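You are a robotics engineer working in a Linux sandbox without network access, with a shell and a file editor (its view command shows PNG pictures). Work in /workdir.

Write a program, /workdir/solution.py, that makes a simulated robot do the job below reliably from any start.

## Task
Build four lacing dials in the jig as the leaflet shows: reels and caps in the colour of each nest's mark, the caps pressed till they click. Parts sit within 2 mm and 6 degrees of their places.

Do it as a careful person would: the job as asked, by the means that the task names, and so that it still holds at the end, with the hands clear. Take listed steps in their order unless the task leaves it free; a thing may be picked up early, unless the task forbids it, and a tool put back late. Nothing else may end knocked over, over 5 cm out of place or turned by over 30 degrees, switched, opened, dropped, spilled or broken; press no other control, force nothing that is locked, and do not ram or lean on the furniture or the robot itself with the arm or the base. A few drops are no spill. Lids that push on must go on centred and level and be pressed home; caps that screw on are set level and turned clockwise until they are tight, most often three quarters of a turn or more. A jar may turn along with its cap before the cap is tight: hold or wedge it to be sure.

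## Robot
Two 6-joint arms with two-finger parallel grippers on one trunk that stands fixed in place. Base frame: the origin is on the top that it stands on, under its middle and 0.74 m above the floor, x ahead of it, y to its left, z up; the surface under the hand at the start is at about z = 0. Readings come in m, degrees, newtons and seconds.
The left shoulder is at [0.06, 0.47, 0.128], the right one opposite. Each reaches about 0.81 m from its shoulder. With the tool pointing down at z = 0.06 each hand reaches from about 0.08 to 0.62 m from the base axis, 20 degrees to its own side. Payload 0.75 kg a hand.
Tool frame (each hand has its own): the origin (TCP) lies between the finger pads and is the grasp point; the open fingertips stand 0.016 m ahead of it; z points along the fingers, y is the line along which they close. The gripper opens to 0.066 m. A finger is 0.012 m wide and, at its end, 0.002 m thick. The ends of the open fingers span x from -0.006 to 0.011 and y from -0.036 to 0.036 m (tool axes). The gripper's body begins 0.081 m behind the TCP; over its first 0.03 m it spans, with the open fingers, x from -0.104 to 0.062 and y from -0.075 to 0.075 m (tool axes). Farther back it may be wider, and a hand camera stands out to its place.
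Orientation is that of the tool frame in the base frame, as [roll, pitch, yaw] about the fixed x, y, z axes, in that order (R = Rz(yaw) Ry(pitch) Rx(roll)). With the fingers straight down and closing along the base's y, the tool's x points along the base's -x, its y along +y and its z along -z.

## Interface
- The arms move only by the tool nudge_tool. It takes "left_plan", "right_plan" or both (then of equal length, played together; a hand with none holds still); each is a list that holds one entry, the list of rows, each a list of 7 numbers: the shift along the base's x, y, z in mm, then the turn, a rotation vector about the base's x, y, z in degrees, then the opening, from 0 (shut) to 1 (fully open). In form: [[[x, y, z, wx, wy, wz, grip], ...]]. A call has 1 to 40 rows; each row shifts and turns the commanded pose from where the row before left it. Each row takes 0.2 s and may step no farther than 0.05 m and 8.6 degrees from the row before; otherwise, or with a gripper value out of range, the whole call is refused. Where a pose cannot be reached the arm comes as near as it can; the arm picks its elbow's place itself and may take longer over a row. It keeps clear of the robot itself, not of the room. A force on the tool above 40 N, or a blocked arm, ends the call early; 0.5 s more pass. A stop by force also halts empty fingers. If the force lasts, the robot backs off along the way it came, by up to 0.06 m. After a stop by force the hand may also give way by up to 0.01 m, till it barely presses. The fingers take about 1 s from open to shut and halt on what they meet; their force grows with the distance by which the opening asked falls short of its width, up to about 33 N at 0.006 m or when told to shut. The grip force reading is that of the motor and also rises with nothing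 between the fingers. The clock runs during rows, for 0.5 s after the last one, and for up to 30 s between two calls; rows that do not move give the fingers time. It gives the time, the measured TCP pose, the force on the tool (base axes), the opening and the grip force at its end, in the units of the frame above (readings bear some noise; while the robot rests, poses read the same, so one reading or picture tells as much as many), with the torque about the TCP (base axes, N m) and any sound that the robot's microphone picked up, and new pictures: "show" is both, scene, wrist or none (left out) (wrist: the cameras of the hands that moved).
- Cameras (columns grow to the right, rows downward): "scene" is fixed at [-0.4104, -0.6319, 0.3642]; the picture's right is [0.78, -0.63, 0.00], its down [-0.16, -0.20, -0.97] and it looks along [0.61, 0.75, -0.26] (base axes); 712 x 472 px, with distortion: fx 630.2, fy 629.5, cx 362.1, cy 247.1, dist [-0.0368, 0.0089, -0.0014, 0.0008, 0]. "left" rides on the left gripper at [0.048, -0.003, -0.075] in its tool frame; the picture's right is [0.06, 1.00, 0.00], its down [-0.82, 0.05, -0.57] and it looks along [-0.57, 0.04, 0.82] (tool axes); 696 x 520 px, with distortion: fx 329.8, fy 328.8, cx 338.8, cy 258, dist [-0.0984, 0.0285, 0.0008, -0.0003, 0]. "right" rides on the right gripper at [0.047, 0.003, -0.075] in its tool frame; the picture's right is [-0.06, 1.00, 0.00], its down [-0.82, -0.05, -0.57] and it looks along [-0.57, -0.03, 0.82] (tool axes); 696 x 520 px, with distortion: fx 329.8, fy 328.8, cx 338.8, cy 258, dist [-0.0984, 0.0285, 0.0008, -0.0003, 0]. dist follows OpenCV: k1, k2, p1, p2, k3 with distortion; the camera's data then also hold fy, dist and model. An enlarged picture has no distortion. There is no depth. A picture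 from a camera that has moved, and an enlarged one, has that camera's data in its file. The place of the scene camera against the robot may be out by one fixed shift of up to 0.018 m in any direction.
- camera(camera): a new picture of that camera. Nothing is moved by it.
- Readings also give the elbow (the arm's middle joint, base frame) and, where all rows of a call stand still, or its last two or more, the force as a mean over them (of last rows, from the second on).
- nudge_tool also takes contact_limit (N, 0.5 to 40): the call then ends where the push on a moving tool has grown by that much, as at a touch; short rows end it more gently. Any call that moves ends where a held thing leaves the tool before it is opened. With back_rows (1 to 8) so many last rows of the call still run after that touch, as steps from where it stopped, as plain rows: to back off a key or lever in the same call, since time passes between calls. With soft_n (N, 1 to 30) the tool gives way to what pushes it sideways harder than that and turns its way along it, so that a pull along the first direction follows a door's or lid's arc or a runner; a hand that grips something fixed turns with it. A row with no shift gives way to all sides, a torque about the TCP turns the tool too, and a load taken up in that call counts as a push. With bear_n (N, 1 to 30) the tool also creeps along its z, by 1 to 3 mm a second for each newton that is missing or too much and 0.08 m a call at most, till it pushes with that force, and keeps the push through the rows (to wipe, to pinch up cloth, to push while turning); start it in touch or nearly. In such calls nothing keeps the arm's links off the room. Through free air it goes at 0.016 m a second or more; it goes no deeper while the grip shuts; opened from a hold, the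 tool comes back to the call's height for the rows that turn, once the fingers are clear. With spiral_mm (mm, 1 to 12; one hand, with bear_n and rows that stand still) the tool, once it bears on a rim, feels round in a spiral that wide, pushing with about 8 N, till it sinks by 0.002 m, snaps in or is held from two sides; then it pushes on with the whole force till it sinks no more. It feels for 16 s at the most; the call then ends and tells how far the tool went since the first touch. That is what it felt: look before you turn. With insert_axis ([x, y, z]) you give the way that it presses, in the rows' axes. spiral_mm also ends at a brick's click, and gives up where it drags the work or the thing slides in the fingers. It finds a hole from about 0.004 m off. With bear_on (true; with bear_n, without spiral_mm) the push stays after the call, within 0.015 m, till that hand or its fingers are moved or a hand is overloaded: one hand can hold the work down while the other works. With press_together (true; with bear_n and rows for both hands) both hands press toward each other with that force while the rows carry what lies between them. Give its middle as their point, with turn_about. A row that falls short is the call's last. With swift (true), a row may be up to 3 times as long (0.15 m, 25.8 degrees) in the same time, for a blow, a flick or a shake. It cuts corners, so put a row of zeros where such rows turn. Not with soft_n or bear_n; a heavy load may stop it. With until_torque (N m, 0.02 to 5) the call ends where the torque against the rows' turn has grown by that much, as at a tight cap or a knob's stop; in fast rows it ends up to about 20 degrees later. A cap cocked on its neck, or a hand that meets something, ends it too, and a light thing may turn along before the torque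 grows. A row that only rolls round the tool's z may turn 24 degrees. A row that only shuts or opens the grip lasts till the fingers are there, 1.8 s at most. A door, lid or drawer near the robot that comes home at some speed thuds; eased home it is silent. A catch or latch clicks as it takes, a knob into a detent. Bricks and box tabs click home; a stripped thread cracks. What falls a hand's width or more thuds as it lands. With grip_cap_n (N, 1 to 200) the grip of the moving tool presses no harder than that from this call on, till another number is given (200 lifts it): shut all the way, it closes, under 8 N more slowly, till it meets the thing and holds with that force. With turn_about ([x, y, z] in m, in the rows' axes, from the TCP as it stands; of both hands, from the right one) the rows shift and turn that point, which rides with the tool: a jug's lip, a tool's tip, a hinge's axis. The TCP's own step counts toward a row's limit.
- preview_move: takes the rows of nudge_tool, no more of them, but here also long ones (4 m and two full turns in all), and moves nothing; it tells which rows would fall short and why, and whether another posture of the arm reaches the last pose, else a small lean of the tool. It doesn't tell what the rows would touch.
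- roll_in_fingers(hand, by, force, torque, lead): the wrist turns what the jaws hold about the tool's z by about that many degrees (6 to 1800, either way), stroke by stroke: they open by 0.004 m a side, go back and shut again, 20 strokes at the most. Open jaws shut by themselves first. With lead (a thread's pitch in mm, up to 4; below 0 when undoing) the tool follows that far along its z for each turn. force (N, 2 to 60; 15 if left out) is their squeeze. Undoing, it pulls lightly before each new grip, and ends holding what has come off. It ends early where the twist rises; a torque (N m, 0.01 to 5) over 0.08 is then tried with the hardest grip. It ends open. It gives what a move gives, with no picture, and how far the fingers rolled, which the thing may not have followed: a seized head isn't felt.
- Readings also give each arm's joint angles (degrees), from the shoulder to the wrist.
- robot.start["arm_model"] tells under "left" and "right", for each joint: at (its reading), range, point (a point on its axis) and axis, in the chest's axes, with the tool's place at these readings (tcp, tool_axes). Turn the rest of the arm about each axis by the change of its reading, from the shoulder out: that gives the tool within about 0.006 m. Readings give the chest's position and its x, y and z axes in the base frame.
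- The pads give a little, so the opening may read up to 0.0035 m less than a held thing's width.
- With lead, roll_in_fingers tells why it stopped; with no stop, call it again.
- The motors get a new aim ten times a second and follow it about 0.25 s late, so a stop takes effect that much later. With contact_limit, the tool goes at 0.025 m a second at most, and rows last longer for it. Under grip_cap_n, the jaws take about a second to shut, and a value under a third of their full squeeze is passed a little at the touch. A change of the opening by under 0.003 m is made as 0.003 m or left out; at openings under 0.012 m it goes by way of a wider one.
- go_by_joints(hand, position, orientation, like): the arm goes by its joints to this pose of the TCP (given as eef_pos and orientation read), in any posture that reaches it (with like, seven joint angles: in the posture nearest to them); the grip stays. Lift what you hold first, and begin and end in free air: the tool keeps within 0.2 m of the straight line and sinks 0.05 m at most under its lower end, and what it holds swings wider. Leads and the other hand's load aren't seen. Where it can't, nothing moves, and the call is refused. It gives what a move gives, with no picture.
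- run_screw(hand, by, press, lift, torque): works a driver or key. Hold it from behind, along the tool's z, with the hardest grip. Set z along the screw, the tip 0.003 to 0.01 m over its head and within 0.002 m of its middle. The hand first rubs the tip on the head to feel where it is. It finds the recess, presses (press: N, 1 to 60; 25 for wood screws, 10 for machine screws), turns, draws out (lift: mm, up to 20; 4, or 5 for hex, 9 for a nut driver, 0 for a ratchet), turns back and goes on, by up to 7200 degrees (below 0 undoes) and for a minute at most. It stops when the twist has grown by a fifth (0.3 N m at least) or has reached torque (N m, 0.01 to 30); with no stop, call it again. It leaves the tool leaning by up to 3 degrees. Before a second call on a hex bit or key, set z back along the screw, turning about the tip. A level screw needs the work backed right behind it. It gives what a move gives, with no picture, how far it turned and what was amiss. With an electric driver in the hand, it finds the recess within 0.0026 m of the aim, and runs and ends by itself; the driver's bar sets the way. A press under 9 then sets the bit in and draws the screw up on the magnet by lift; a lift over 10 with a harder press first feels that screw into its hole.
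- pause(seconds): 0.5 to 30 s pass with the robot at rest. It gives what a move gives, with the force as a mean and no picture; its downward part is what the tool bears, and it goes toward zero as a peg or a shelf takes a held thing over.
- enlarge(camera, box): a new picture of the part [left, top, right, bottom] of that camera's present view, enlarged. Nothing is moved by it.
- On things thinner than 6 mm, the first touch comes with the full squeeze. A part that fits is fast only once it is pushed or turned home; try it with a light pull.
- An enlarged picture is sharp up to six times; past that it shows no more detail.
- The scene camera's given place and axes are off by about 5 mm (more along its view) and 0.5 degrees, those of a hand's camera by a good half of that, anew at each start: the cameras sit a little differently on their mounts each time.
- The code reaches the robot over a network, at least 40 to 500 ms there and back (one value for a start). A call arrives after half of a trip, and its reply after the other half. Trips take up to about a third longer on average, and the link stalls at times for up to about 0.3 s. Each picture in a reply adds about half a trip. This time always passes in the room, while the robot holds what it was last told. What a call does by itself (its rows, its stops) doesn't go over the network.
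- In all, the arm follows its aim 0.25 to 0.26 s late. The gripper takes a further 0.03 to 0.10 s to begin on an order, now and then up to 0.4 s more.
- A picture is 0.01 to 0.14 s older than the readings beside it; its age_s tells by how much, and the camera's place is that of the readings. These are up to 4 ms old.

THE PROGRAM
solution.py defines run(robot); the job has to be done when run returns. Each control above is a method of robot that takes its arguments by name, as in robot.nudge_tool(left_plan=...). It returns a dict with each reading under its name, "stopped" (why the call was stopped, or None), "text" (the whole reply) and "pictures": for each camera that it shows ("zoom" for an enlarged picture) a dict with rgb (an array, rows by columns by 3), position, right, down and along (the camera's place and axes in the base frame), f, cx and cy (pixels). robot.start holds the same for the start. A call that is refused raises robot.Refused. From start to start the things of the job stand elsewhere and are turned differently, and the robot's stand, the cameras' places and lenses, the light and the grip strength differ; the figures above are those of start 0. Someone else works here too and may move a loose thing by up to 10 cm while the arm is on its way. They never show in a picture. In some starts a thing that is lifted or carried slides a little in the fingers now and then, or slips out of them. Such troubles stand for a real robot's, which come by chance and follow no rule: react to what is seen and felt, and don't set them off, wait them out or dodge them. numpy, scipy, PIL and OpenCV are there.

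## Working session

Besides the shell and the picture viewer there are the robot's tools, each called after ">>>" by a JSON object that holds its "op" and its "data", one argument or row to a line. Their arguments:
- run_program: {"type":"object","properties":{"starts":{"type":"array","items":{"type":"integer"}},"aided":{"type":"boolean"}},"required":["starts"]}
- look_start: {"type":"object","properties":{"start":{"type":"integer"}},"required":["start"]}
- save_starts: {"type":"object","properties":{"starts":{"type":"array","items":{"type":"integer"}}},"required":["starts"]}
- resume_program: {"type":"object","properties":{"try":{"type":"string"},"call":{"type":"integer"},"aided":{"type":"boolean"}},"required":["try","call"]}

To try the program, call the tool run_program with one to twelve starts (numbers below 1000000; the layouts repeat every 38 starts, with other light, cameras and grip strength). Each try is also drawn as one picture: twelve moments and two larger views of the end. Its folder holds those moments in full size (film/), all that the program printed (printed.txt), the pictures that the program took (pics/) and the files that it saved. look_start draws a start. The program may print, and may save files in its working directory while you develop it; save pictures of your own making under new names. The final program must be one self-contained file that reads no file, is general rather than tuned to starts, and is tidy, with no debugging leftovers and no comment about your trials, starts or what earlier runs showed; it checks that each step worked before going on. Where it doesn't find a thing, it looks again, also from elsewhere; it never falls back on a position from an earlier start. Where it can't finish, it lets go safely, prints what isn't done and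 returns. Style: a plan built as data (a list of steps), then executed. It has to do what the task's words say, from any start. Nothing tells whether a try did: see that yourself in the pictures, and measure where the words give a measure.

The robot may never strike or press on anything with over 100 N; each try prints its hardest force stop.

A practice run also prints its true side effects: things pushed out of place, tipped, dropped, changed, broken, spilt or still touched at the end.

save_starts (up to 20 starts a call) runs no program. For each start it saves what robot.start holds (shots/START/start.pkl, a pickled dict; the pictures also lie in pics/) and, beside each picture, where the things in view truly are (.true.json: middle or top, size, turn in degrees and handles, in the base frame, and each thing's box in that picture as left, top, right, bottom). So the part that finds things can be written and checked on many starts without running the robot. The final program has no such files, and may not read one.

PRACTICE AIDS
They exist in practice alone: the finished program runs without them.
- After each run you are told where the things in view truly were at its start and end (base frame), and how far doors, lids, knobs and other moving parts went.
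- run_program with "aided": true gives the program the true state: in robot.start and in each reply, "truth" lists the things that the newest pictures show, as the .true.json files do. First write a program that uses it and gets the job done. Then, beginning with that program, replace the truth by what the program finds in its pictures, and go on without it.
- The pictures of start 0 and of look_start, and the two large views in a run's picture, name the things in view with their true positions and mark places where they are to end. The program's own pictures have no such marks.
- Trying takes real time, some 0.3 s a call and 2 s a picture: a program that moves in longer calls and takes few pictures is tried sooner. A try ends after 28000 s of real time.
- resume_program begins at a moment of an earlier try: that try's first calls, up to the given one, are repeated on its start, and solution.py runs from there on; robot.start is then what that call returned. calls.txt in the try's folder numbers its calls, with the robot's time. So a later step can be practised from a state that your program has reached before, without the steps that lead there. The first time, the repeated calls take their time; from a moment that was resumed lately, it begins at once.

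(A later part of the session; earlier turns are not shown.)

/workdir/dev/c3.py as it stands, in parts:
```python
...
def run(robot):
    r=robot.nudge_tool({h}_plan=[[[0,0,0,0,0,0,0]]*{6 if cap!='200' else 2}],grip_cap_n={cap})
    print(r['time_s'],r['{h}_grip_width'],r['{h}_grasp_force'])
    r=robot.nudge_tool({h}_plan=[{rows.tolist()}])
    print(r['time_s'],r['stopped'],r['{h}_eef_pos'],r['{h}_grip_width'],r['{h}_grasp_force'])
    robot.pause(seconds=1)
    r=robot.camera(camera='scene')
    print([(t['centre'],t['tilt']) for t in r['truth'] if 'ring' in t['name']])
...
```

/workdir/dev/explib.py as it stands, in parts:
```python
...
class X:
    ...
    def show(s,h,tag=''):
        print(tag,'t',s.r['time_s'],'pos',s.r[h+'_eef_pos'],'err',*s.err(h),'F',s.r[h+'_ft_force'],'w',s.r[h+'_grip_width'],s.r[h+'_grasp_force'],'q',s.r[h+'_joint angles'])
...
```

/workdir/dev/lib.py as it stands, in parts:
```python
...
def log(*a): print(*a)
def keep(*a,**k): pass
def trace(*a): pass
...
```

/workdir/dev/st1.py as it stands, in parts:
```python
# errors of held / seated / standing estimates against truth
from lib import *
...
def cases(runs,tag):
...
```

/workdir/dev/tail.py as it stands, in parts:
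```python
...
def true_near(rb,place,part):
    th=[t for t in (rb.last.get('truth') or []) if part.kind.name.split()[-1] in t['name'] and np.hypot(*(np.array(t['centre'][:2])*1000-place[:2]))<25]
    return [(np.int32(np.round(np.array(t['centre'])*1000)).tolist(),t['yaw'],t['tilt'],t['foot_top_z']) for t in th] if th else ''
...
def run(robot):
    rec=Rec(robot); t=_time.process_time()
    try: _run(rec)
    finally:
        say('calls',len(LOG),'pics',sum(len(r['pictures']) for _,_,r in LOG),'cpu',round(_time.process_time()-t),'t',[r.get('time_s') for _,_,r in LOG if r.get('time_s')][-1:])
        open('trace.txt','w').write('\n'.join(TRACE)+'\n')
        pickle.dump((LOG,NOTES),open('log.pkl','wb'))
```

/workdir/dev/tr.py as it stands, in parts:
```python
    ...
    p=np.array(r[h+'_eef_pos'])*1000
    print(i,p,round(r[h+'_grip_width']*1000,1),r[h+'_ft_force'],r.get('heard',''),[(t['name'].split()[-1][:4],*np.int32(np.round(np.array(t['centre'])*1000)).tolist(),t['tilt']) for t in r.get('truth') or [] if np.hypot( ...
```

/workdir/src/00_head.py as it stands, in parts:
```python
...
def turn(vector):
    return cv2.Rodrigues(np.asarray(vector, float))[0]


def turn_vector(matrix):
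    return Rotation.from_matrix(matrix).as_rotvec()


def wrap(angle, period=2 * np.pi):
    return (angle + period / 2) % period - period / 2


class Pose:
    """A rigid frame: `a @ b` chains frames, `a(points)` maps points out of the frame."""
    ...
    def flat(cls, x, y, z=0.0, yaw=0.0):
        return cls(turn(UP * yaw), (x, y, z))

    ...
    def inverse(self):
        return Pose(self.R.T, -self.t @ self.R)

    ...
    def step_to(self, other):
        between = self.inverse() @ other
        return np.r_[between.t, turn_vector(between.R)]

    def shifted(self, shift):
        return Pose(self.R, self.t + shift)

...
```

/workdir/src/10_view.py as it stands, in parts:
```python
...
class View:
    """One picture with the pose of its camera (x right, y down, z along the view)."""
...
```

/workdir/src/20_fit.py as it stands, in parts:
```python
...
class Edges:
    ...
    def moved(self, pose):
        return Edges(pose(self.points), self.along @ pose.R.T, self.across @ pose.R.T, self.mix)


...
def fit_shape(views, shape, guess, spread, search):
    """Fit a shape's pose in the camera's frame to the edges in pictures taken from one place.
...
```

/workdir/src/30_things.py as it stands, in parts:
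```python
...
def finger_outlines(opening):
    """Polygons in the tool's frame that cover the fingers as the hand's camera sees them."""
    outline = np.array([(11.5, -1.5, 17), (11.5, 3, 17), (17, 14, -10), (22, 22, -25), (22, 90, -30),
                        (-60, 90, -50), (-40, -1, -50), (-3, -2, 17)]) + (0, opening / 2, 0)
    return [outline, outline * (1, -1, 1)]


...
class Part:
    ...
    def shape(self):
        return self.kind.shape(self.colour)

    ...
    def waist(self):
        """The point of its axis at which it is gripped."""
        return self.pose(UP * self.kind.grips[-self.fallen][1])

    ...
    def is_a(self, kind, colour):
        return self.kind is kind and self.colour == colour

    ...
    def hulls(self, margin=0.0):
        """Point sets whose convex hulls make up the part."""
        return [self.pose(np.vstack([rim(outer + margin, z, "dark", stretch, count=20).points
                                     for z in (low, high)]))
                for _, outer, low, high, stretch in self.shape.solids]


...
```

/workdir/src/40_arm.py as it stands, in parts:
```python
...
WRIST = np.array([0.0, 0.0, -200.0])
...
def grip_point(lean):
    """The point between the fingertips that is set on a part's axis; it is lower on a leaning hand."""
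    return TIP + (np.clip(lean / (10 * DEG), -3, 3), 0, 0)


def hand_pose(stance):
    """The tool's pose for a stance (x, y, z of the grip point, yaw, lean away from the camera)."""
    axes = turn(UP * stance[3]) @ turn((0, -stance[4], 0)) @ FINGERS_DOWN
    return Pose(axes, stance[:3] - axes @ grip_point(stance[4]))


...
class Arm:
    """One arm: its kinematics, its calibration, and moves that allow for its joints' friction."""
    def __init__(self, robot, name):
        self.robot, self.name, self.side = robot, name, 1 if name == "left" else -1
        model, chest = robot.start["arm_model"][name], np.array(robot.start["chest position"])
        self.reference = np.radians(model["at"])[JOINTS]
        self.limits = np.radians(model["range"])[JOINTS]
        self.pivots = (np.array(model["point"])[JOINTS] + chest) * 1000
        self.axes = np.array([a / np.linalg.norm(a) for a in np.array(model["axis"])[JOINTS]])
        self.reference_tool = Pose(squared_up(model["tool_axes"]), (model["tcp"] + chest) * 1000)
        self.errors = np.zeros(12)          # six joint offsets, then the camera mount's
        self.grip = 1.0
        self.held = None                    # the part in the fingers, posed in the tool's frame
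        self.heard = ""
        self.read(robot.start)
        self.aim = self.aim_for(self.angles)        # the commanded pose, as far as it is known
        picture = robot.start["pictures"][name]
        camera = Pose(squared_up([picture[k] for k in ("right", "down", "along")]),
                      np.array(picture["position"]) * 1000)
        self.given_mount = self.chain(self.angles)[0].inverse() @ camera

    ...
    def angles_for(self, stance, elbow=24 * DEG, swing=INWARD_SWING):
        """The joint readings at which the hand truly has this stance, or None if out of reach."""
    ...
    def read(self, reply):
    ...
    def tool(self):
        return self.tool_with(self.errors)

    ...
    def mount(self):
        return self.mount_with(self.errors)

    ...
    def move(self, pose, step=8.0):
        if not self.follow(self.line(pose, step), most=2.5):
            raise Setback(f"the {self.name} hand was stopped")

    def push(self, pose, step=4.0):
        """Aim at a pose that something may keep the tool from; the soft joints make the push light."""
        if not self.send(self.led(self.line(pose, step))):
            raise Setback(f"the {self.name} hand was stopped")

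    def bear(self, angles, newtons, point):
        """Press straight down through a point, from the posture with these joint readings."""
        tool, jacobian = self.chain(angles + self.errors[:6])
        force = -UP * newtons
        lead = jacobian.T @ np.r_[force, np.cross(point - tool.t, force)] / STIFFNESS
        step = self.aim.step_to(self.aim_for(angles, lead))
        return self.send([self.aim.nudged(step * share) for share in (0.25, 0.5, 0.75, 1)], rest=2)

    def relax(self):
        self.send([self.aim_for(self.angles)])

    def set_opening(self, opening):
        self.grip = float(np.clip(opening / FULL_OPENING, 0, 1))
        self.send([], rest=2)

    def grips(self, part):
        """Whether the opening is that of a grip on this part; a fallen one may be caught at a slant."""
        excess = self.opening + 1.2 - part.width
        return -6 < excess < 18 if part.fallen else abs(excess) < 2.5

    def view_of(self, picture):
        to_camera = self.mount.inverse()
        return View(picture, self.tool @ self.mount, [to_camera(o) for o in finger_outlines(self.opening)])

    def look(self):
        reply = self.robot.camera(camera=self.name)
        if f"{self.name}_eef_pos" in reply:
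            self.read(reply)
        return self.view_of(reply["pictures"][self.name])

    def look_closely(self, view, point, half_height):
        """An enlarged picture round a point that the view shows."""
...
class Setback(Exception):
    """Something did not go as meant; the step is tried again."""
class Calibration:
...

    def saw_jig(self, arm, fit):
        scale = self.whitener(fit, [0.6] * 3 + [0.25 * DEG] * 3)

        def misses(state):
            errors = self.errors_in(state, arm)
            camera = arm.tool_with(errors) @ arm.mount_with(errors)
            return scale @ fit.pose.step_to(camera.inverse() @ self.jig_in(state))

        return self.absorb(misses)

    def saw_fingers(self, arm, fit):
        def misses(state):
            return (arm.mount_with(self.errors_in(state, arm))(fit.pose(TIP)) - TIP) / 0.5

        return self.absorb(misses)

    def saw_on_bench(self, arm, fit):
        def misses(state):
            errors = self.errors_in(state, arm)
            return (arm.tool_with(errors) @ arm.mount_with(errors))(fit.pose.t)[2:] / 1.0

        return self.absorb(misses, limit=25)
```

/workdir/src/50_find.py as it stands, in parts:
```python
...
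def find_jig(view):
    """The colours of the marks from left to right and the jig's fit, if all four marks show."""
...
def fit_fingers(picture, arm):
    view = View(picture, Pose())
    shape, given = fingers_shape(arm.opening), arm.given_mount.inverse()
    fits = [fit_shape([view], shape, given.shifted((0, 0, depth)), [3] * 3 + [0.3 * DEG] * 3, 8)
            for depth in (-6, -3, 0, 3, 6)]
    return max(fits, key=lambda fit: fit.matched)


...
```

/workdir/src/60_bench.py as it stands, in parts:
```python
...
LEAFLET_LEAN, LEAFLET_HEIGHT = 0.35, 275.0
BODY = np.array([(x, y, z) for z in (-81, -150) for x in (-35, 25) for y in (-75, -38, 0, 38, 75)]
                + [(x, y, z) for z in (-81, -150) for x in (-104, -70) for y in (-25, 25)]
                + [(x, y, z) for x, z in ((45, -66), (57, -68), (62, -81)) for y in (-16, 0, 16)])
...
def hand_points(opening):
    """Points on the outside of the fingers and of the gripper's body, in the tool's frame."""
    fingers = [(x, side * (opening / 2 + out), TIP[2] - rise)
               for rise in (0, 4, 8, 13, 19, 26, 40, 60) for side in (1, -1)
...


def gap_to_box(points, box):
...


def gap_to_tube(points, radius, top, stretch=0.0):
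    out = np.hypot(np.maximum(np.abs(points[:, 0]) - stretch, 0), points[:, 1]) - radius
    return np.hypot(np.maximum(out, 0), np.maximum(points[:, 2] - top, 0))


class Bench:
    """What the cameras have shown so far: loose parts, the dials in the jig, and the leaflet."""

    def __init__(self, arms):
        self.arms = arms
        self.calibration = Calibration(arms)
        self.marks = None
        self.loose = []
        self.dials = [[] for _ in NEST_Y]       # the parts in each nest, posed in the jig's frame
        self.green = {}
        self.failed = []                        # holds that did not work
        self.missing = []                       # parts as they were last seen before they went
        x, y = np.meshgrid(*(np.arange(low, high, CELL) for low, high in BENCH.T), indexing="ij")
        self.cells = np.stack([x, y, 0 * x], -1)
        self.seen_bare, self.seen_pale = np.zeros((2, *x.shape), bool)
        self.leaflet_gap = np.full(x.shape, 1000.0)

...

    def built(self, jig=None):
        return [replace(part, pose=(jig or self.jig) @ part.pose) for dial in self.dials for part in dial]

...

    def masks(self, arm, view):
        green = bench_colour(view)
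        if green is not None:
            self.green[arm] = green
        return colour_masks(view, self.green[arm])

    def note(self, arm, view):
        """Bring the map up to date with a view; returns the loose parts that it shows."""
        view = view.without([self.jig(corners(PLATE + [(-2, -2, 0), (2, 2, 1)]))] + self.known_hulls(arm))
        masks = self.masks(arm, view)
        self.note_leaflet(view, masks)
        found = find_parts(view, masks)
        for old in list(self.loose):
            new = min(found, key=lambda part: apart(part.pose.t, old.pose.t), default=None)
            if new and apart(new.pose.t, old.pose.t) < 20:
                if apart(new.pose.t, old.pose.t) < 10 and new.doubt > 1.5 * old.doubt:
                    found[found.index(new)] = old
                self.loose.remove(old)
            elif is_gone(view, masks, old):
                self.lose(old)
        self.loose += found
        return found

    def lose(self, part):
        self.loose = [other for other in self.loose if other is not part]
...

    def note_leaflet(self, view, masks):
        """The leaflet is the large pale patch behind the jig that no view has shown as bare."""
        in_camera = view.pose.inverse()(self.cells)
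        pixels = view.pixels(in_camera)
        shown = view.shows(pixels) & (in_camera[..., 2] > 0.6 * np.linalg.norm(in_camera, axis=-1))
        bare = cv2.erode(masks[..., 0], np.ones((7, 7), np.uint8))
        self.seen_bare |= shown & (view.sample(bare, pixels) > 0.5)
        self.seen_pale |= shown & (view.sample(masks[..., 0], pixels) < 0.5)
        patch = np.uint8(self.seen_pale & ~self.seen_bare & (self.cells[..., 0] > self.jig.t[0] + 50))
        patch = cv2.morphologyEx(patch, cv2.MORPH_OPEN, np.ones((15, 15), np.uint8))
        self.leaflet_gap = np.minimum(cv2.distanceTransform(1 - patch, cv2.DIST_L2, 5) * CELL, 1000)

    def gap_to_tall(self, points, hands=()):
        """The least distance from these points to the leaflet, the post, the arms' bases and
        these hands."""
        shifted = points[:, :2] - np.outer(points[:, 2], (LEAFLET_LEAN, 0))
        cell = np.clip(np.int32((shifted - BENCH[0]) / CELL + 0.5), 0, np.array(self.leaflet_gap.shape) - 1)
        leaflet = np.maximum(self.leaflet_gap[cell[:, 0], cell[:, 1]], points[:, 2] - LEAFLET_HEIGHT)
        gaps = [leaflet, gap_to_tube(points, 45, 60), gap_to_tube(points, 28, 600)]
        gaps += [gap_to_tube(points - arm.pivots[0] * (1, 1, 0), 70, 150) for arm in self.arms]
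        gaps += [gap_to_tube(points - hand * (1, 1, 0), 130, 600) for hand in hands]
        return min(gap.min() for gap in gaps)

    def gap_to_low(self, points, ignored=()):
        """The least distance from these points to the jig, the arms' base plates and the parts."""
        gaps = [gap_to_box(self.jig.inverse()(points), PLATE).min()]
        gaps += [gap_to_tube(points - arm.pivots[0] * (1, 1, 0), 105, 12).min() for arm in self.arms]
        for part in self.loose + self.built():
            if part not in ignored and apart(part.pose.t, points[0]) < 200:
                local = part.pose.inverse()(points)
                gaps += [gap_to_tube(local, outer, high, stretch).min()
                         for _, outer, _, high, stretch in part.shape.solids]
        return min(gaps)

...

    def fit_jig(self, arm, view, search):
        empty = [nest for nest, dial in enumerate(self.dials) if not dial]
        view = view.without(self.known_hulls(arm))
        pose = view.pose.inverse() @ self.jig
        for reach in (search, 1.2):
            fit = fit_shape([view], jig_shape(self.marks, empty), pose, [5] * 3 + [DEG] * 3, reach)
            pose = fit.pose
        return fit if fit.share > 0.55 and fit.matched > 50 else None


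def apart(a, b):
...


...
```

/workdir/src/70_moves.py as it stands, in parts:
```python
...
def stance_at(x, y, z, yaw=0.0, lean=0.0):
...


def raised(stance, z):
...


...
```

```bash
cd /workdir && cat > ed.py <<'E'
def sub(f,a,b,n=1):
    f='/workdir/src/'+f; s=open(f).read(); assert s.count(a)>=1,(f,a); open(f,'w').write(s.replace(a,b) if n==0 else s.replace(a,b,n))
def between(f,a,b,new):
    f='/workdir/src/'+f; s=open(f).read(); i=s.index(a); j=s.index(b,i) if b else len(s); open(f,'w').write(s[:i]+new+s[j:])
E
python3 - <<'E'
from ed import *
f='40_arm.py'
sub(f,'''    def saw_jig(self, arm, fit):
''','''    def expect_jig(self, pose):
        self.state[:3] = *pose.t[:2], pose.yaw

    def saw_jig(self, arm, fit):
''')
f='60_bench.py'
between(f,'def gap_to_tube','class Bench','''def gap_to_tube(points, radius, top, stretch=0.0, foot=-np.inf):
    out = np.hypot(np.maximum(np.abs(points[:, 0]) - stretch, 0), points[:, 1]) - radius
    return np.hypot(np.maximum(out, 0), points[:, 2] - np.clip(points[:, 2], foot, top))


''')
sub(f,"        self.missing = []                       # parts as they were last seen before they went\n",
"        self.missing = []                       # parts as they were last seen before they went\n        self.dropped = None                     # a part that fell and has not been seen since\n        self.extent = np.zeros((2, 2))          # the box round all parts seen, which lies on the bench\n")
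between(f,'    def built(self','    def masks(','''    def built(self):
        return [part.moved(self.jig) for dial in self.dials for part in dial]

    def seat(self, nest, kind):
        """Where a part belongs, in the jig's frame: in the nest, or on the housing's axis."""
        x, y = self.dials[nest][0].pose.t[:2] if self.dials[nest] else (0, NEST_Y[nest])
        return Pose.flat(x, y, kind.seat)

    def colour_for(self, nest, kind):
        return kind.colours[0] if len(kind.colours) == 1 else self.marks[nest]

    def known_hulls(self, arm):
        """Hulls round the parts in the jig, those that have fallen, and the one in this hand."""
        parts = self.built() + [part for part in self.loose if part.fallen]
        parts += [arm.held.moved(arm.tool)] if arm.held else []
        return [hull for part in parts for hull in part.hulls(2.5)]

''')
sub(f,"        for old in list(self.loose):\n","        for old in [part for part in self.loose if not part.fallen]:\n")
sub(f,"        self.loose += found\n","        self.loose += found\n        places = np.vstack([self.extent, *(part.pose.t[:2] for part in found)])\n        self.extent = np.array([places.min(axis=0), places.max(axis=0)])\n")
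sub(f,"(self.cells[..., 0] > self.jig.t[0] + 50))","(self.jig.inverse()(self.cells)[..., 0] > 50))")
sub(f,"np.outer(points[:, 2], (LEAFLET_LEAN, 0))","np.outer(points[:, 2], LEAFLET_LEAN * self.jig.R[:2, 0])")
between(f,'    def gap_to_low','    def fit_jig','''    def gap_to_low(self, points, ignored=None):
        """The least distance from these points to the jig, the arms' base plates and the parts."""
        gaps = [gap_to_box(self.jig.inverse()(points), PLATE).min()]
        gaps += [gap_to_tube(points - arm.pivots[0] * (1, 1, 0), 105, 12).min() for arm in self.arms]
        for part in self.loose + self.built():
            if part is not ignored and apart(part.pose.t, points[0]) < 200:
                local = part.pose.inverse()(points)
                gaps += [gap_to_tube(local, outer, high, stretch, low).min()
                         for _, outer, low, high, stretch in part.shape.solids]
        return min(gaps)

    def free_spots(self, part):
        """Places seen bare in front of the robot where a part could stand, and the room there."""
        spots = self.cells[::2, ::2][self.seen_bare[::2, ::2]]
        x, y = spots[:, 0], np.abs(spots[:, 1])
        spots = spots[(y < 300) & (x > 200 - 0.25 * y) & (x < min(460, self.extent[1, 0] + 20))]
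        gaps = [gap_to_box(self.jig.inverse()(spots), PLATE) - 5]
        gaps += [np.linalg.norm(spots - other.pose.t, axis=1) - other.kind.radius
                 for other in self.loose if other is not part]
        room = np.min(gaps, axis=0) - part.kind.radius
        return spots[room > 9], room[room > 9]

''')
E
cat > src/75_holds.py <<'E'

# ---------------------------------------------------------------------------- choosing a hold

LEANS = np.radians([0, -12, 12, -23, 23, -33, 33, -40, 42, 49, 54, 57])
NEST_LEANS = LEANS[:5]
YAWS = np.radians(np.arange(-180, 180, 15))
EASY_REACH = 500.0


@dataclass
class Hold:
    """A way for one hand to stand round a part."""
    cost: float
    arm: Arm
    stance: np.ndarray
    opening: float


def facing(arm, place, yaw, lean=0.0):
    """A stance whose yaw is counted the way that the arm's wrist can turn."""
    bearing = arm.bearing(place)
    return np.r_[place, bearing + wrap(yaw - bearing), lean]


def stance_round(arm, part, yaw, lean):
    sink = 1.2 + 2 * np.sin(part.pose.tilt) - 2 * abs(np.sin(lean))
    return facing(arm, part.waist - UP * sink, yaw, lean)


def in_reach(arm, stance):
    untwisted = abs(stance[3] - arm.bearing(hand_pose(stance)(WRIST))) < 160 * DEG
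    return untwisted and all(arm.angles_for(s) is not None for s in (stance, raised(stance, TRAVEL)))


def strain(bench, arm, stance):
    """What a stance costs for leaning, a long reach, nearness to tall things and having failed."""
    pose = hand_pose(stance)
    tall = bench.gap_to_tall(pose(hand_points(FULL_OPENING)))
    if tall < 8 or pose(BODY)[:, 2].min() < 6 or not in_reach(arm, stance):
        return np.inf
    failures = sum(hold.arm is arm and apart(hold.stance, stance) < 20
                   and np.abs(hold.stance[3:] - stance[3:]).max() < 0.3 for hold in bench.failed)
    stretch = max(0, apart(pose(WRIST), arm.pivots[0]) - EASY_REACH)
    return abs(stance[4]) / (3 * DEG) + (stretch / 25) ** 2 + max(0, 35 - tall) ** 2 / 40 + 8 * failures


def holds_at(bench, arm, part, leans=LEANS, yaws=YAWS, ignored=None):
    """The ways this hand can stand round a part without touching anything, best first."""
    holds = []
    for lean in leans if apart(part.pose.t, arm.pivots[0]) < 720 else ():
        if holds and min(hold.cost for hold in holds) < abs(lean) / (3 * DEG):
            break
        for yaw in yaws:
            stance = stance_round(arm, part, yaw, lean)
            cost = strain(bench, arm, stance) + (wrap(yaw - arm.bearing(stance) / 2) / 1.5) ** 2
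            for spare in (7.0, 4.0) if cost < np.inf else ():
                points = hand_pose(stance)(hand_points(part.width + 2 * spare))
                low = bench.gap_to_low(points, ignored or part)
                if low > (5 if spare > 5 else 1.5):
                    cost += max(0, 9 - low) ** 2 / 4 + 7 - spare
                    holds.append(Hold(cost, arm, stance, part.width + 2 * spare))
                    break
    return sorted(holds, key=lambda hold: hold.cost)


def hold_at_nest(bench, arm, part, nest, lean, turns):
    """The best way for this hand to stand over a nest, turned by one of these angles against
    the jig, or None; its camera is best on the marks' side."""
    seated = Part(part.kind, part.colour, bench.jig @ bench.seat(nest, part.kind))
    stances = [stance_round(arm, seated, bench.jig.yaw + angle, lean) for angle in turns]
    holds = [Hold(strain(bench, arm, stance) + min(12, (wrap(angle) / 0.6) ** 2), arm, stance, 0.0)
             for stance, angle in zip(stances, turns)]
    return min((hold for hold in holds if hold.cost < np.inf), key=lambda hold: hold.cost, default=None)


def direct_routes(bench, part, nest):
    """Ways to take an upright part straight to a nest: (hold at the part, hold at the nest)."""
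    for arm in bench.arms:
        best = np.inf
        for lean in NEST_LEANS:
            end = abs(lean) / (1.5 * DEG) < best and hold_at_nest(bench, arm, part, nest, lean, YAWS[::2])
            for start in holds_at(bench, arm, part, [lean]) if end else ():
                if part.kind is HOUSING:
                    turns = start.stance[3] - part.pose.yaw + np.array([0, np.pi])
                    end = hold_at_nest(bench, arm, part, nest, lean, turns)
                if end and start.cost + end.cost < best:
                    best = start.cost + end.cost
                    yield start, end


def hold_at_free_spot(bench, giver, part, lean, takers, room_wanted=30):
    """A way for one hand to set a part down where one of the takers, given as (arm, lean), can
    pick it up; or None."""
    spots, room = bench.free_spots(part)
    arms = [giver] + [arm for arm, _ in takers]
    reach = np.array([np.linalg.norm((spots - arm.pivots[0])[:, :2], axis=1) for arm in arms])
    excess = np.maximum(np.array([reach[0], reach[1:].min(axis=0)]) - EASY_REACH, 0) / 25
    costs = np.sum(excess ** 2, axis=0) + np.maximum(room_wanted - room, 0) ** 2 / 25 + reach[0] / 500
    for spot in spots[np.argsort(costs)[:160:4]]:
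        there = replace(part, pose=Pose(part.pose.R, part.pose.t * UP + spot - UP * part.lowest))
        if any(holds_at(bench, arm, there, [at], YAWS[::2], part) for arm, at in takers):
            for hold in holds_at(bench, giver, there, [lean], YAWS, part):
                return hold
    return None


def relay_routes(bench, part, nest):
    """Each hand's best way to set an upright part down where it can be taken on to the nest."""
    takers = []
    for arm in bench.arms:
        ends = [hold_at_nest(bench, arm, part, nest, lean, YAWS[::2]) for lean in NEST_LEANS]
        takers += sorted(filter(None, ends), key=lambda hold: hold.cost)[:1]
    takers = [(hold.arm, hold.stance[4]) for hold in takers if hold.cost < takers[0].cost + 20
              and hold.cost < takers[-1].cost + 20]
    for giver in bench.arms if takers else ():
        for start in holds_at(bench, giver, part)[:1]:
            end = hold_at_free_spot(bench, giver, part, start.stance[4], takers)
            if end:
                yield start, end


def route_cost(route):
    return route[0].cost + route[1].cost
E
cat > src/80_job.py <<'E'

# ---------------------------------------------------------------------------- the job

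JIG_SEARCH = ((228, 10, 195, 0), (292, 25, 180, 0), (230, 100, 220, 0), (230, 30, 200, -180),
              (300, 110, 220, 0), (300, 60, 220, -180), (250, 100, 240, -90), (250, 100, 240, 80))
SURVEY = ((280, 120, 0), (280, 320, 90), (280, 370, 30), (280, 420, -30), (160, 220, -120),
          (200, 170, -180))
HOME = (270, 430, 170)
RELAY_COST = 25.0
FEELERS = ((0, 0), (0, 0), (0.7, 0), (-0.7, 0), (0, 0.7), (0, -0.7))    # shifts for tries at a seat


def tool_for(arm, place):
    """The tool's pose, nearest to its present one, that puts the held part at a place."""
    spin = (place.inverse() @ arm.tool @ arm.held.pose).yaw
    if arm.held.kind is HOUSING:
        spin -= wrap(spin, np.pi)
    return place @ Pose.flat(0, 0, 0, spin) @ arm.held.pose.inverse()


def held_miss(arm, target):
    """How far the held part's foot is from where it would be with the tool at a target."""
    return (arm.tool @ arm.held.pose).t - (target @ arm.held.pose).t


def spread_of(kind, sideways, upward, tilt, yaw):
    return [sideways, sideways, upward, tilt * DEG, tilt * DEG, yaw * DEG if kind is HOUSING else 1e-4]


def is_seated(kind, pose, seat):
    between = seat.inverse() @ pose
    highest = 4.0 if kind is REEL else 1.8
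    return np.hypot(*between.t[:2]) < 1.7 and -5 < between.t[2] < highest and between.tilt < 5.5 * DEG


class Job:
    def __init__(self, robot):
        self.robot = robot
        self.arms = [Arm(robot, "left"), Arm(robot, "right")]
        self.bench = Bench(self.arms)
        self.calibration = self.bench.calibration

    def go(self, arm, goal, then=()):
        for other in self.arms:
            if other is not arm:
                self.park(other)
        go(self.bench, arm, goal, then)

    def park(self, arm):
        home = stance_at(HOME[0], HOME[1] * arm.side, HOME[2])
        if apart(arm.stance, home) > 30:
            go(self.bench, arm, home)

    # ------------------------------------------------------------------------ looking

    def view_from(self, arm, stance):
        """A picture from a stance, or None if the hand does not get there."""
        try:
            self.go(arm, stance)
        except Setback:
            return None
        return arm.look()

    def views_of(self, place, heights, arms=None):
        """Pictures of a place, each from the next of these heights and from another side."""
        used = []
        for height in heights:
            options = []
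            for arm, yaw, back in product(arms or self.arms, YAWS[::2], (10, 60, 130)):
                if all(abs(wrap(yaw - other)) > 50 * DEG for other in used[-2:]):
                    stance = facing(arm, (*(place[:2] - back * turn(UP * yaw)[:2, 0]), height), yaw)
                    cost = (strain(self.bench, arm, stance) + back / 20 + apart(arm.stance, place) / 100
                            + abs(wrap(yaw - self.bench.jig.yaw)))
                    options += [(cost, arm, stance)] if cost < np.inf else []
            for _, arm, stance in sorted(options, key=lambda option: option[0])[:3]:
                view = self.view_from(arm, stance)
                if view:
                    used.append(stance[3])
                    yield arm, view
                    break

    def calibrate(self, hand):
        """Find the fingers in the hand's picture, then the jig from several sides."""
        arm, bench = self.arms[hand], self.bench
        fingers = fit_fingers(self.robot.start["pictures"][arm.name], arm)
        for yaw in (0, -0.6, 0.6):
            if fingers.share > 0.7 and self.calibration.saw_fingers(arm, fingers):
                break
            self.go(arm, stance_at(250, 320 * arm.side, 150, yaw))
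            fingers = fit_fingers(arm.look().picture, arm)
        stances = [stance_at(x, y * arm.side, z, yaw * arm.side * DEG) for x, y, z, yaw in JIG_SEARCH]
        if bench.marks:
            x, y, _ = bench.jig((-40, 0, 0))
            place = (max(x, 200), arm.side * max(y * arm.side, 25), 180)
            stances.insert(0, facing(arm, place, bench.jig.yaw))
        for stance in stances:
            view = self.view_from(arm, stance)
            marks, fit = view and find_jig(view) or (None, None)
            if fit and not bench.marks:
                self.calibration.expect_jig(view.pose @ fit.pose)
            if fit and self.calibration.saw_jig(arm, fit):
                bench.marks = marks
                break
        else:
            raise Setback("the jig was not found")
        bench.note(arm, arm.view_of(view.picture))
        nest = max((bench.jig((-5, y, 0)) for y in NEST_Y), key=lambda place: place[1] * arm.side)
        for _, view in self.views_of(nest, (80, 130, 110, 190), [arm]):
            fit = bench.fit_jig(arm, view, 10)
            trace('calib', fit and round(fit.share, 2), arm.stance)  #D
            if fit:
                self.calibration.saw_jig(arm, fit)
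        log(arm.name, round(fingers.share, 2), arm.errors[:6] / DEG, arm.errors[6:9], bench.jig.t)  #D

    def survey(self, hand, shift=(0, 0, 0, 0)):
        """Look over this hand's half of the bench."""
        arm = self.arms[hand]
        for x, y, z, yaw in np.insert(SURVEY, 2, 240, axis=1) + shift:
            view = self.view_from(arm, stance_at(x, y * arm.side, z, yaw * arm.side * DEG))
            if view:
                self.bench.note(arm, view)
        trace([(p.colour[0]+p.kind.name[:2],int(p.pose.t[0]),int(p.pose.t[1])) for p in self.bench.loose])  #D
        keep('map',gap=self.bench.leaflet_gap,bare=self.bench.seen_bare,pale=self.bench.seen_pale)  #D

    def search(self, kind, colour):
        """Look for a part where such parts were last seen, then over the whole bench."""
        def known():
            return any(part.is_a(kind, colour) for part in self.bench.loose)

        for part in [part for part in self.bench.missing[::-1] if part.is_a(kind, colour)][:2]:
            for arm, view in self.views_of(part.pose.t, (170, 200, 170)):
                self.bench.note(arm, view)
                if known():
                    return
        shift = np.random.uniform((-30, -40, -50, -30), (50, 40, 0, 30))
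        for hand in (LEFT, RIGHT):
            self.survey(hand, shift)
            if known():
                return
        raise Setback(f"no {colour} {kind.name} is in sight")

    def sight_jig(self, arm, view):
        """The jig's pose as this hand sees it from where it stands."""
        fit = self.bench.fit_jig(arm, view, 4) or self.bench.fit_jig(arm, view, 10)
        if fit is None:
            raise Setback("the jig does not show")
        trace('jig', (view.pose @ fit.pose).t - self.bench.jig.t, (view.pose @ fit.pose).tilt / DEG, fit.matched, round(fit.share, 2))  #D
        keep('jig', pose=fit.pose)  #D
        self.calibration.saw_jig(arm, fit)
        return arm.tool @ arm.mount @ fit.pose

    # ------------------------------------------------------------------------ picking

    def settle(self, arm, target, slack, tries=5, point=TIP):
        """Correct until a point of the tool is within slack (sideways, upward) of its target."""
        for _ in range(tries):
            arm.move(target)
            miss = arm.tool(point) - target(point)
            trace('  settle', miss, turn_vector(arm.tool.R @ target.R.T) / DEG)  #D
            if np.hypot(*miss[:2]) < slack[0] and abs(miss[2]) < slack[1]:
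                break
        return miss

    def examine(self, arm, view, part):
        """Find from close by just where a part stands that was seen upright on the bench."""
        bench, kind = self.bench, part.kind
        found = [p for p in bench.note(arm, view) if p.is_a(kind, part.colour) and apart(p.pose.t, part.pose.t) < 14]
        if not found:
            if part in bench.loose:
                bench.lose(part)
            raise Setback(f"the {kind.name} is not where it was")
        part = found[0]
        close = arm.look_closely(view, part.middle, kind.radius + 9)
        fit = fit_shape([close], part.shape, close.pose.inverse() @ part.pose, spread_of(kind, 4, 3, 0.4, 10), 3)
        keep('standing', kind=kind.name, colour=part.colour, arm=arm.name, pose=fit.pose, cam=view.pose, mount=arm.mount, opening=arm.opening)  #D
        trace('standing', kind.name, part.pose.t, (view.pose @ fit.pose).t, round(fit.share, 2), fit.matched)  #D
        if fit.share < 0.5:
            bench.lose(part)
            raise Setback(f"that is no upright {kind.name}")
        self.calibration.saw_on_bench(arm, fit)
        part.pose = arm.tool @ arm.mount @ fit.pose
        return part

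    def pick(self, hold, part):
        """Look at a loose part from just above, then grip it."""
        arm, bench = hold.arm, self.bench
        arm.grip = hold.opening / FULL_OPENING
        height = np.interp(hold.stance[4], (20 * DEG, 55 * DEG), (52, 36))
        bench.failed.append(hold)
        self.go(arm, raised(hold.stance, height), [hold.stance])
        bench.failed.pop()
        part = self.examine(arm, arm.look(), part)
        bench.failed.append(hold)
        target = hand_pose(stance_round(arm, part, *hold.stance[3:]))
        if bench.gap_to_low(target(hand_points(hold.opening)), part) < 0.8:
            raise Setback(f"something stands too near the {part.kind.name}")
        self.grip(arm, part, target, grip_point(hold.stance[4]))
        bench.loose.remove(part)
        bench.failed.pop()

    def grip(self, arm, part, target, point):
        """Lower the open fingers round a part that was just seen, and shut them."""
        over = np.vstack(part.hulls())[:, 2].max() + 5 - target(point)[2]
        self.settle(arm, target.shifted(UP * over), (2.2, 4), point=point)
        if self.settle(arm, target.shifted(UP * 3), (1.8, 2), 3, point)[2] > 3.0:
            raise Setback(f"the fingers met something at the {part.kind.name}")
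        self.settle(arm, target, (1.5, 0.8), 4, point)
        opening = arm.grip * FULL_OPENING
        arm.set_opening(0)
        trace('grip', arm.opening, arm.reply[arm.name + '_grasp_force'], arm.tool(point) - target(point))  #D
        if not arm.grips(part):
            arm.set_opening(opening)
            raise Setback(f"the fingers missed the {part.kind.name}")
        arm.held = part.moved(arm.tool.inverse())
        arm.held.pose.t[1] -= arm.held.waist[1]

    def measure_held(self, arm, view):
        """Find how the part sits in the fingers."""
        held, kind = arm.held, arm.held.kind
        if not arm.grips(held):
            raise Setback(f"the {kind.name} has slipped")
        close = arm.look_closely(view, arm.tool(held.middle), kind.radius + 7)
        fit = fit_held(close, held.moved(arm.mount.inverse()), arm.mount.R[1])
        keep('held', kind=kind.name, colour=held.colour, arm=arm.name, pose=fit.pose, cam=view.pose, mount=arm.mount, opening=arm.opening)  #D
        step = held.pose.step_to(arm.mount @ fit.pose)  #D
        (log if fit.share < 0.6 or np.abs(step[:3]).max() > 1.8 else trace)('held', kind.name, (arm.mount @ fit.pose).t, step[:3], step[3:] / DEG, round(fit.share, 2), fit.matched)  #D
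        if fit.share < 0.5:
            raise Setback(f"the {kind.name} sits askew in the fingers")
        held.pose = arm.mount @ fit.pose

    def let_go(self, arm):
        arm.relax()
        part, arm.held = arm.held.moved(arm.tool), None
        arm.set_opening(part.width + 8)
        return part

    def set_down(self, hold):
        """Stand the held part on the bench."""
        arm, bench, kind = hold.arm, self.bench, hold.arm.held.kind
        bench.failed.append(hold)
        self.go(arm, raised(hold.stance, 45), [hold.stance])
        view = arm.look()
        bench.note(arm, view)
        if any(apart(p.pose.t, hold.stance) < p.kind.radius + kind.radius + 6 for p in bench.loose):
            raise Setback("the free spot is taken")
        if not arm.grips(arm.held):
            raise Setback(f"the {kind.name} has slipped")
        target = tool_for(arm, Pose.flat(*hold.stance[:2], 0, (arm.tool @ arm.held.pose).yaw))
        self.settle(arm, target.shifted(UP * 7), (3, 2), 3)
        for depth in (1.5, 4.0):
            arm.push(target.shifted(UP * -depth))
            if held_miss(arm, target)[2] < 0.5:
                break
        trace('set down', held_miss(arm, target))  #D
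        part = self.let_go(arm)
        part.pose, part.doubt = Pose.flat(*part.pose.t[:2], 0, part.pose.yaw), 300.0
        bench.loose.append(part)
        bench.failed.pop()

    # ------------------------------------------------------------------------ placing

    def target_at_seat(self, arm, nest):
        """The tool's pose that seats the held part, by what the camera now shows of part and jig."""
        view = arm.look()
        jig = self.sight_jig(arm, view)
        self.measure_held(arm, view)
        return tool_for(arm, jig @ self.bench.seat(nest, arm.held.kind))

    def try_entry(self, arm, target):
        """Line the held part up just over its place and lower it lightly; True if it went in."""
        kind = arm.held.kind
        way = kind.entry - kind.seat
        self.settle(arm, target.shifted(UP * (way + 2.4)), (0.7, 1.2), 5, arm.held.pose.t)
        before = held_miss(arm, target)  #D
        for depth in (2.8, 4.0):
            arm.push(target.shifted(UP * (way - depth)))
            trace('  try', kind.name, before - UP * way, held_miss(arm, target) - UP * way)  #D
            if held_miss(arm, target)[2] < way - (1.3 if kind is HOUSING else 2.0):
                return True
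        return False

    def lower(self, arm, target):
        """Lower a part that has gone in to its seat; the reel only until the fingers near the housing."""
        rest = 15.5 - arm.held.pose.inverse()(TIP)[2] if arm.held.kind is REEL else -1.0
        for depth in (0, 1.5):
            if held_miss(arm, target)[2] > rest + 1.6:
                arm.push(target.shifted(UP * (rest - depth)))
        trace('  in', arm.held.kind.name, held_miss(arm, target), arm.reply[arm.name + '_ft_force'])  #D
        return held_miss(arm, target)[2] < max(rest, 0) + 2.8

    def press(self, arm):
        """Press the held cap ever harder; True once it has been heard to snap home."""
        angles, point = arm.angles, arm.tool(arm.held.pose.t)
        for newtons in (8, 15, 21, 27, 33):
            if has_snapped(arm) or not arm.bear(angles, newtons, point):
                break
            trace('  press', newtons, arm.tool(arm.held.pose.t) - point, arm.reply[arm.name + '_ft_force'], arm.heard)  #D
        arm.bear(arm.angles, 0, point)
        return has_snapped(arm)

    def insert(self, arm, nest):
        """Bring the held part from just over its nest down to its seat."""
        kind, arm.heard = arm.held.kind, ""
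        for shift in FEELERS:
            self.tries = getattr(self, 'tries', 0) + 1  #D
            target = self.target_at_seat(arm, nest).shifted((*shift, 0))
            down = self.try_entry(arm, target) and self.lower(arm, target)
            if down and kind is RING:
                between = arm.tool.inverse() @ self.target_at_seat(arm, nest)
                trace('  check', between.t, between.tilt / DEG)  #D
                down = between.tilt < 6 * DEG
            if kind is CAP:
                down = has_snapped(arm) or held_miss(arm, target)[2] < 5 and self.press(arm)
            if down:
                return
            arm.move(target.shifted(UP * (kind.entry - kind.seat + 9)))
        raise Setback(f"the {kind.name} would not go in")

    def inspect(self, arm, view, part, seat):
        """Where a part lies that should be at a seat, in the jig's frame; None if it does not show."""
        jig = self.sight_jig(arm, view)
        close = arm.look_closely(view, jig(seat(UP * part.kind.height / 2)), 28)
        to_camera = close.pose.inverse() @ jig
        fit = fit_shape([close], part.kind.nested(part.colour), to_camera @ seat,
                        spread_of(part.kind, 2, 2, 3, 3), 3)
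        keep('seated', kind=part.kind.name, colour=part.colour, pose=fit.pose, guess=to_camera @ seat, cam=close.pose, mount=arm.mount, opening=arm.opening)  #D
        step = seat.step_to(to_camera.inverse() @ fit.pose)  #D
        log('seated', part.kind.name[:4], arm.name[0], self.__dict__.pop('tries', 0), step[:3], step[3:] / DEG, round(fit.share, 2), fit.matched, true_near(self.robot, self.bench.jig(seat.t), part))  #D
        return to_camera.inverse() @ fit.pose if fit.share > 0.45 else None

    def place(self, hold, nest):
        """Put the held part in its nest, and see that it sits there."""
        arm, bench, kind = hold.arm, self.bench, hold.arm.held.kind
        seat, dial = bench.seat(nest, kind), bench.dials[nest]
        bench.failed.append(hold)
        self.go(arm, raised(hold.stance, hold.stance[2] + kind.entry - kind.seat + 12), [hold.stance])
        self.insert(arm, nest)
        part = replace(self.let_go(arm), pose=seat)
        dial.append(part)
        arm.move(arm.tool.shifted(UP * 36), step=12)
        pose = self.inspect(arm, arm.look(), part, seat)
        if pose and is_seated(kind, pose, seat):
            part.pose = Pose.flat(*(pose.t + seat.t)[:2] / 2, kind.seat)
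        elif kind is not CAP:
            bench.dropped = dial.pop().moved(bench.jig)
            raise Setback(f"the {kind.name} does not sit in its place")
        bench.failed.pop()

    def routes_for(self, part, nest):
        """The ways to get a part on toward a nest: (cost, first hold, second hold, ends at the nest)."""
        routes = [(route_cost(r), *r, True) for r in direct_routes(self.bench, part, nest)]
        if min((route[0] for route in routes), default=np.inf) > RELAY_COST:
            routes += [(route_cost(r) + RELAY_COST, *r, False) for r in relay_routes(self.bench, part, nest)]
        return routes

    def fit_part(self, kind, nest):
        """Bring a part to its nest, by way of the bench if one hand cannot do it alone."""
        bench, colour = self.bench, self.bench.colour_for(nest, kind)
        for _ in range(5):
            if len(bench.dials[nest]) > KINDS.index(kind):
                return
            if not any(part.is_a(kind, colour) for part in bench.loose):
                self.search(kind, colour)
            options = [(cost - bench.jig.inverse()(part.pose.t)[1] / 30, part, *route)
                       for part in bench.loose if part.is_a(kind, colour)
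                       for cost, *route in self.routes_for(part, nest)]
            if not options:
                raise Setback(f"no hand gets at a {colour} {kind.name}")
            cost, part, start, end, direct = min(options, key=lambda option: option[0])
            (trace if direct and cost < 15 else log)('==', nest, part.colour, kind.name, start.arm.name, np.int32(start.stance[:2]), round(start.stance[3] / DEG), round(start.stance[4] / DEG), 'direct' if direct else 'relay', np.int32(end.stance[:2]), round(end.stance[3] / DEG), round(cost, 1))  #D
            self.pick(start, part)
            if direct:
                return self.place(end, nest)
            self.set_down(end)
        raise Setback(f"the {kind.name} did not get within reach of its nest")

    # ------------------------------------------------------------------------ finishing

    def recover(self):
        """After a setback: lift the hands, and stand what is still held on the bench."""
        for arm in self.arms:
            if arm.held and arm.opening < arm.held.width - 6:
                self.bench.dropped, arm.held = arm.held.moved(arm.tool), None
            if arm.stance[2] < TRAVEL - 15:
                arm.move(hand_pose(raised(arm.stance, TRAVEL)), step=12)
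            if arm.held:
                lean = arm.stance[4]
                hold = hold_at_free_spot(self.bench, arm, arm.held.moved(arm.tool), lean, [(arm, lean)])
                if hold is None:
                    raise Setback("there is no free spot on the bench")
                self.set_down(hold)
        if self.bench.dropped:
            self.find_dropped()

    def find_dropped(self):
        for arm, view in self.views_of(self.bench.dropped.pose.t, (110, 110, 160)):
            keep('dropped', cam=view.pose, mount=arm.mount, opening=arm.opening, jig=self.bench.jig)
        raise SystemExit('dropped')

    def withdraw(self):
        for arm in self.arms:
            self.park(arm)


def has_snapped(arm):
    return "snap" in arm.heard or "click" in arm.heard

E
cat >> src/50_find.py <<'E'


def fit_held(view, part, closing):
    """Fit a held part, posed in the camera's frame; it may have tipped about the closing axis."""
    fits = []
    for angle in (0, -8, 8, -16, 16, -26, 26):
        spin = turn(closing * angle * DEG)
        guess = Pose(spin, part.waist - spin @ part.waist) @ part.pose
        for search in (3, 1.2):
            fit = fit_shape([view], part.shape, guess, spread_of(part.kind, 2, 1.5, 2.5, 5), search)
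            guess = fit.pose
        fits.append(fit)
        if fit.share > 0.8:
            break
    return max(fits, key=lambda fit: fit.matched)
E
sed -i 's/    try: _run(rec)/    try: _run(rec)\n    except SystemExit as e: say("EXIT",e)/' dev/tail.py
./build.sh dev && cd dev && cat > c4.py <<'E'
from lib import *
import time
# refit logged held / seated / standing pictures with the new models and compare with truth
from st1 import cases,K
runs=sorted(glob.glob(f'{D}/../runs/02[01]*'))
for tag in('held','seated'):
    E={k:[] for k in K}; t0=time.time()
    for name,i,n,kind,L,jig,J,c in cases(runs,tag):
        p=next(iter(L[i][2]['pictures'].values()))
        v=View(p,n['cam'],[n['mount'].inverse()(o) for o in finger_outlines(n['opening'])])
        if tag=='held': fit=fit_held(v,Part(kind,n['colour'],n['pose']),n['mount'].R[1])
        else: fit=fit_shape([v],kind.nested(n['colour']),n['guess'],spread_of(kind,2,2,3,3),3)
        est=J@jig.inverse()@fit.pose; cam=J@jig.inverse(); yaw=np.arctan2(*(est.t-cam.t)[1::-1])
        E[kind.name].append(np.r_[turn(-UP*yaw)@(est(UP*kind.height/2)-c),est.tilt/DEG,fit.share])
    for k,e in E.items(): e=np.array(e); print(tag,k[:5],len(e),'med',np.median(e,0),'mad',1.48*np.median(np.abs(e-np.median(e,0)),0)[:4],'max',np.abs(e).max(0)[:4],e[:,4].min().round(2))
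    print(time.time()-t0)
E
python3 c4.py
```

```text
1755 solution.py
held housi 32 med [ 0.08  0.11 -0.55  1.18  0.86] mad [ 0.35  0.33  0.41  0.85] max [ 1.20  1.04  1.35  5.12] 0.64
held reel 52 med [-0.03  0.25 -0.37  0.83  0.96] mad [ 0.57  0.43  0.69  0.55] max [ 1.17  1.61  2.19  3.27] 0.78
held ratch 38 med [-0.54  0.19  0.51  1.00  0.71] mad [ 0.35  0.39  0.46  0.52] max [  1.16   0.78   1.40  18.97] 0.52
held cap 19 med [ 0.12  0.20 -0.55  1.16  0.94] mad [ 0.50  0.34  0.41  0.38] max [ 0.72  0.76  1.02  5.75] 0.81
15.419556379318237
seated housi 27 med [-0.13  0.11  0.12  1.53  0.78] mad [ 0.54  0.38  0.43  0.33] max [ 0.92  0.95  1.44  2.70] 0.59
seated reel 48 med [ 0.23  0.36 -0.96  0.41  0.91] mad [ 0.52  0.52  0.78  0.20] max [ 1.18  1.33  3.59  1.64] 0.71
seated ratch 25 med [ 0.04  0.17 -0.64  0.72  0.91] mad [ 0.42  0.28  0.20  0.30] max [ 0.79  0.83  1.86  3.72] 0.73
seated cap 18 med [-0.10  0.16 -0.40  0.37  0.96] mad [ 0.53  0.38  0.29  0.25] max [ 0.65  0.86  0.97  0.99] 0.81
3.7416088581085205
```

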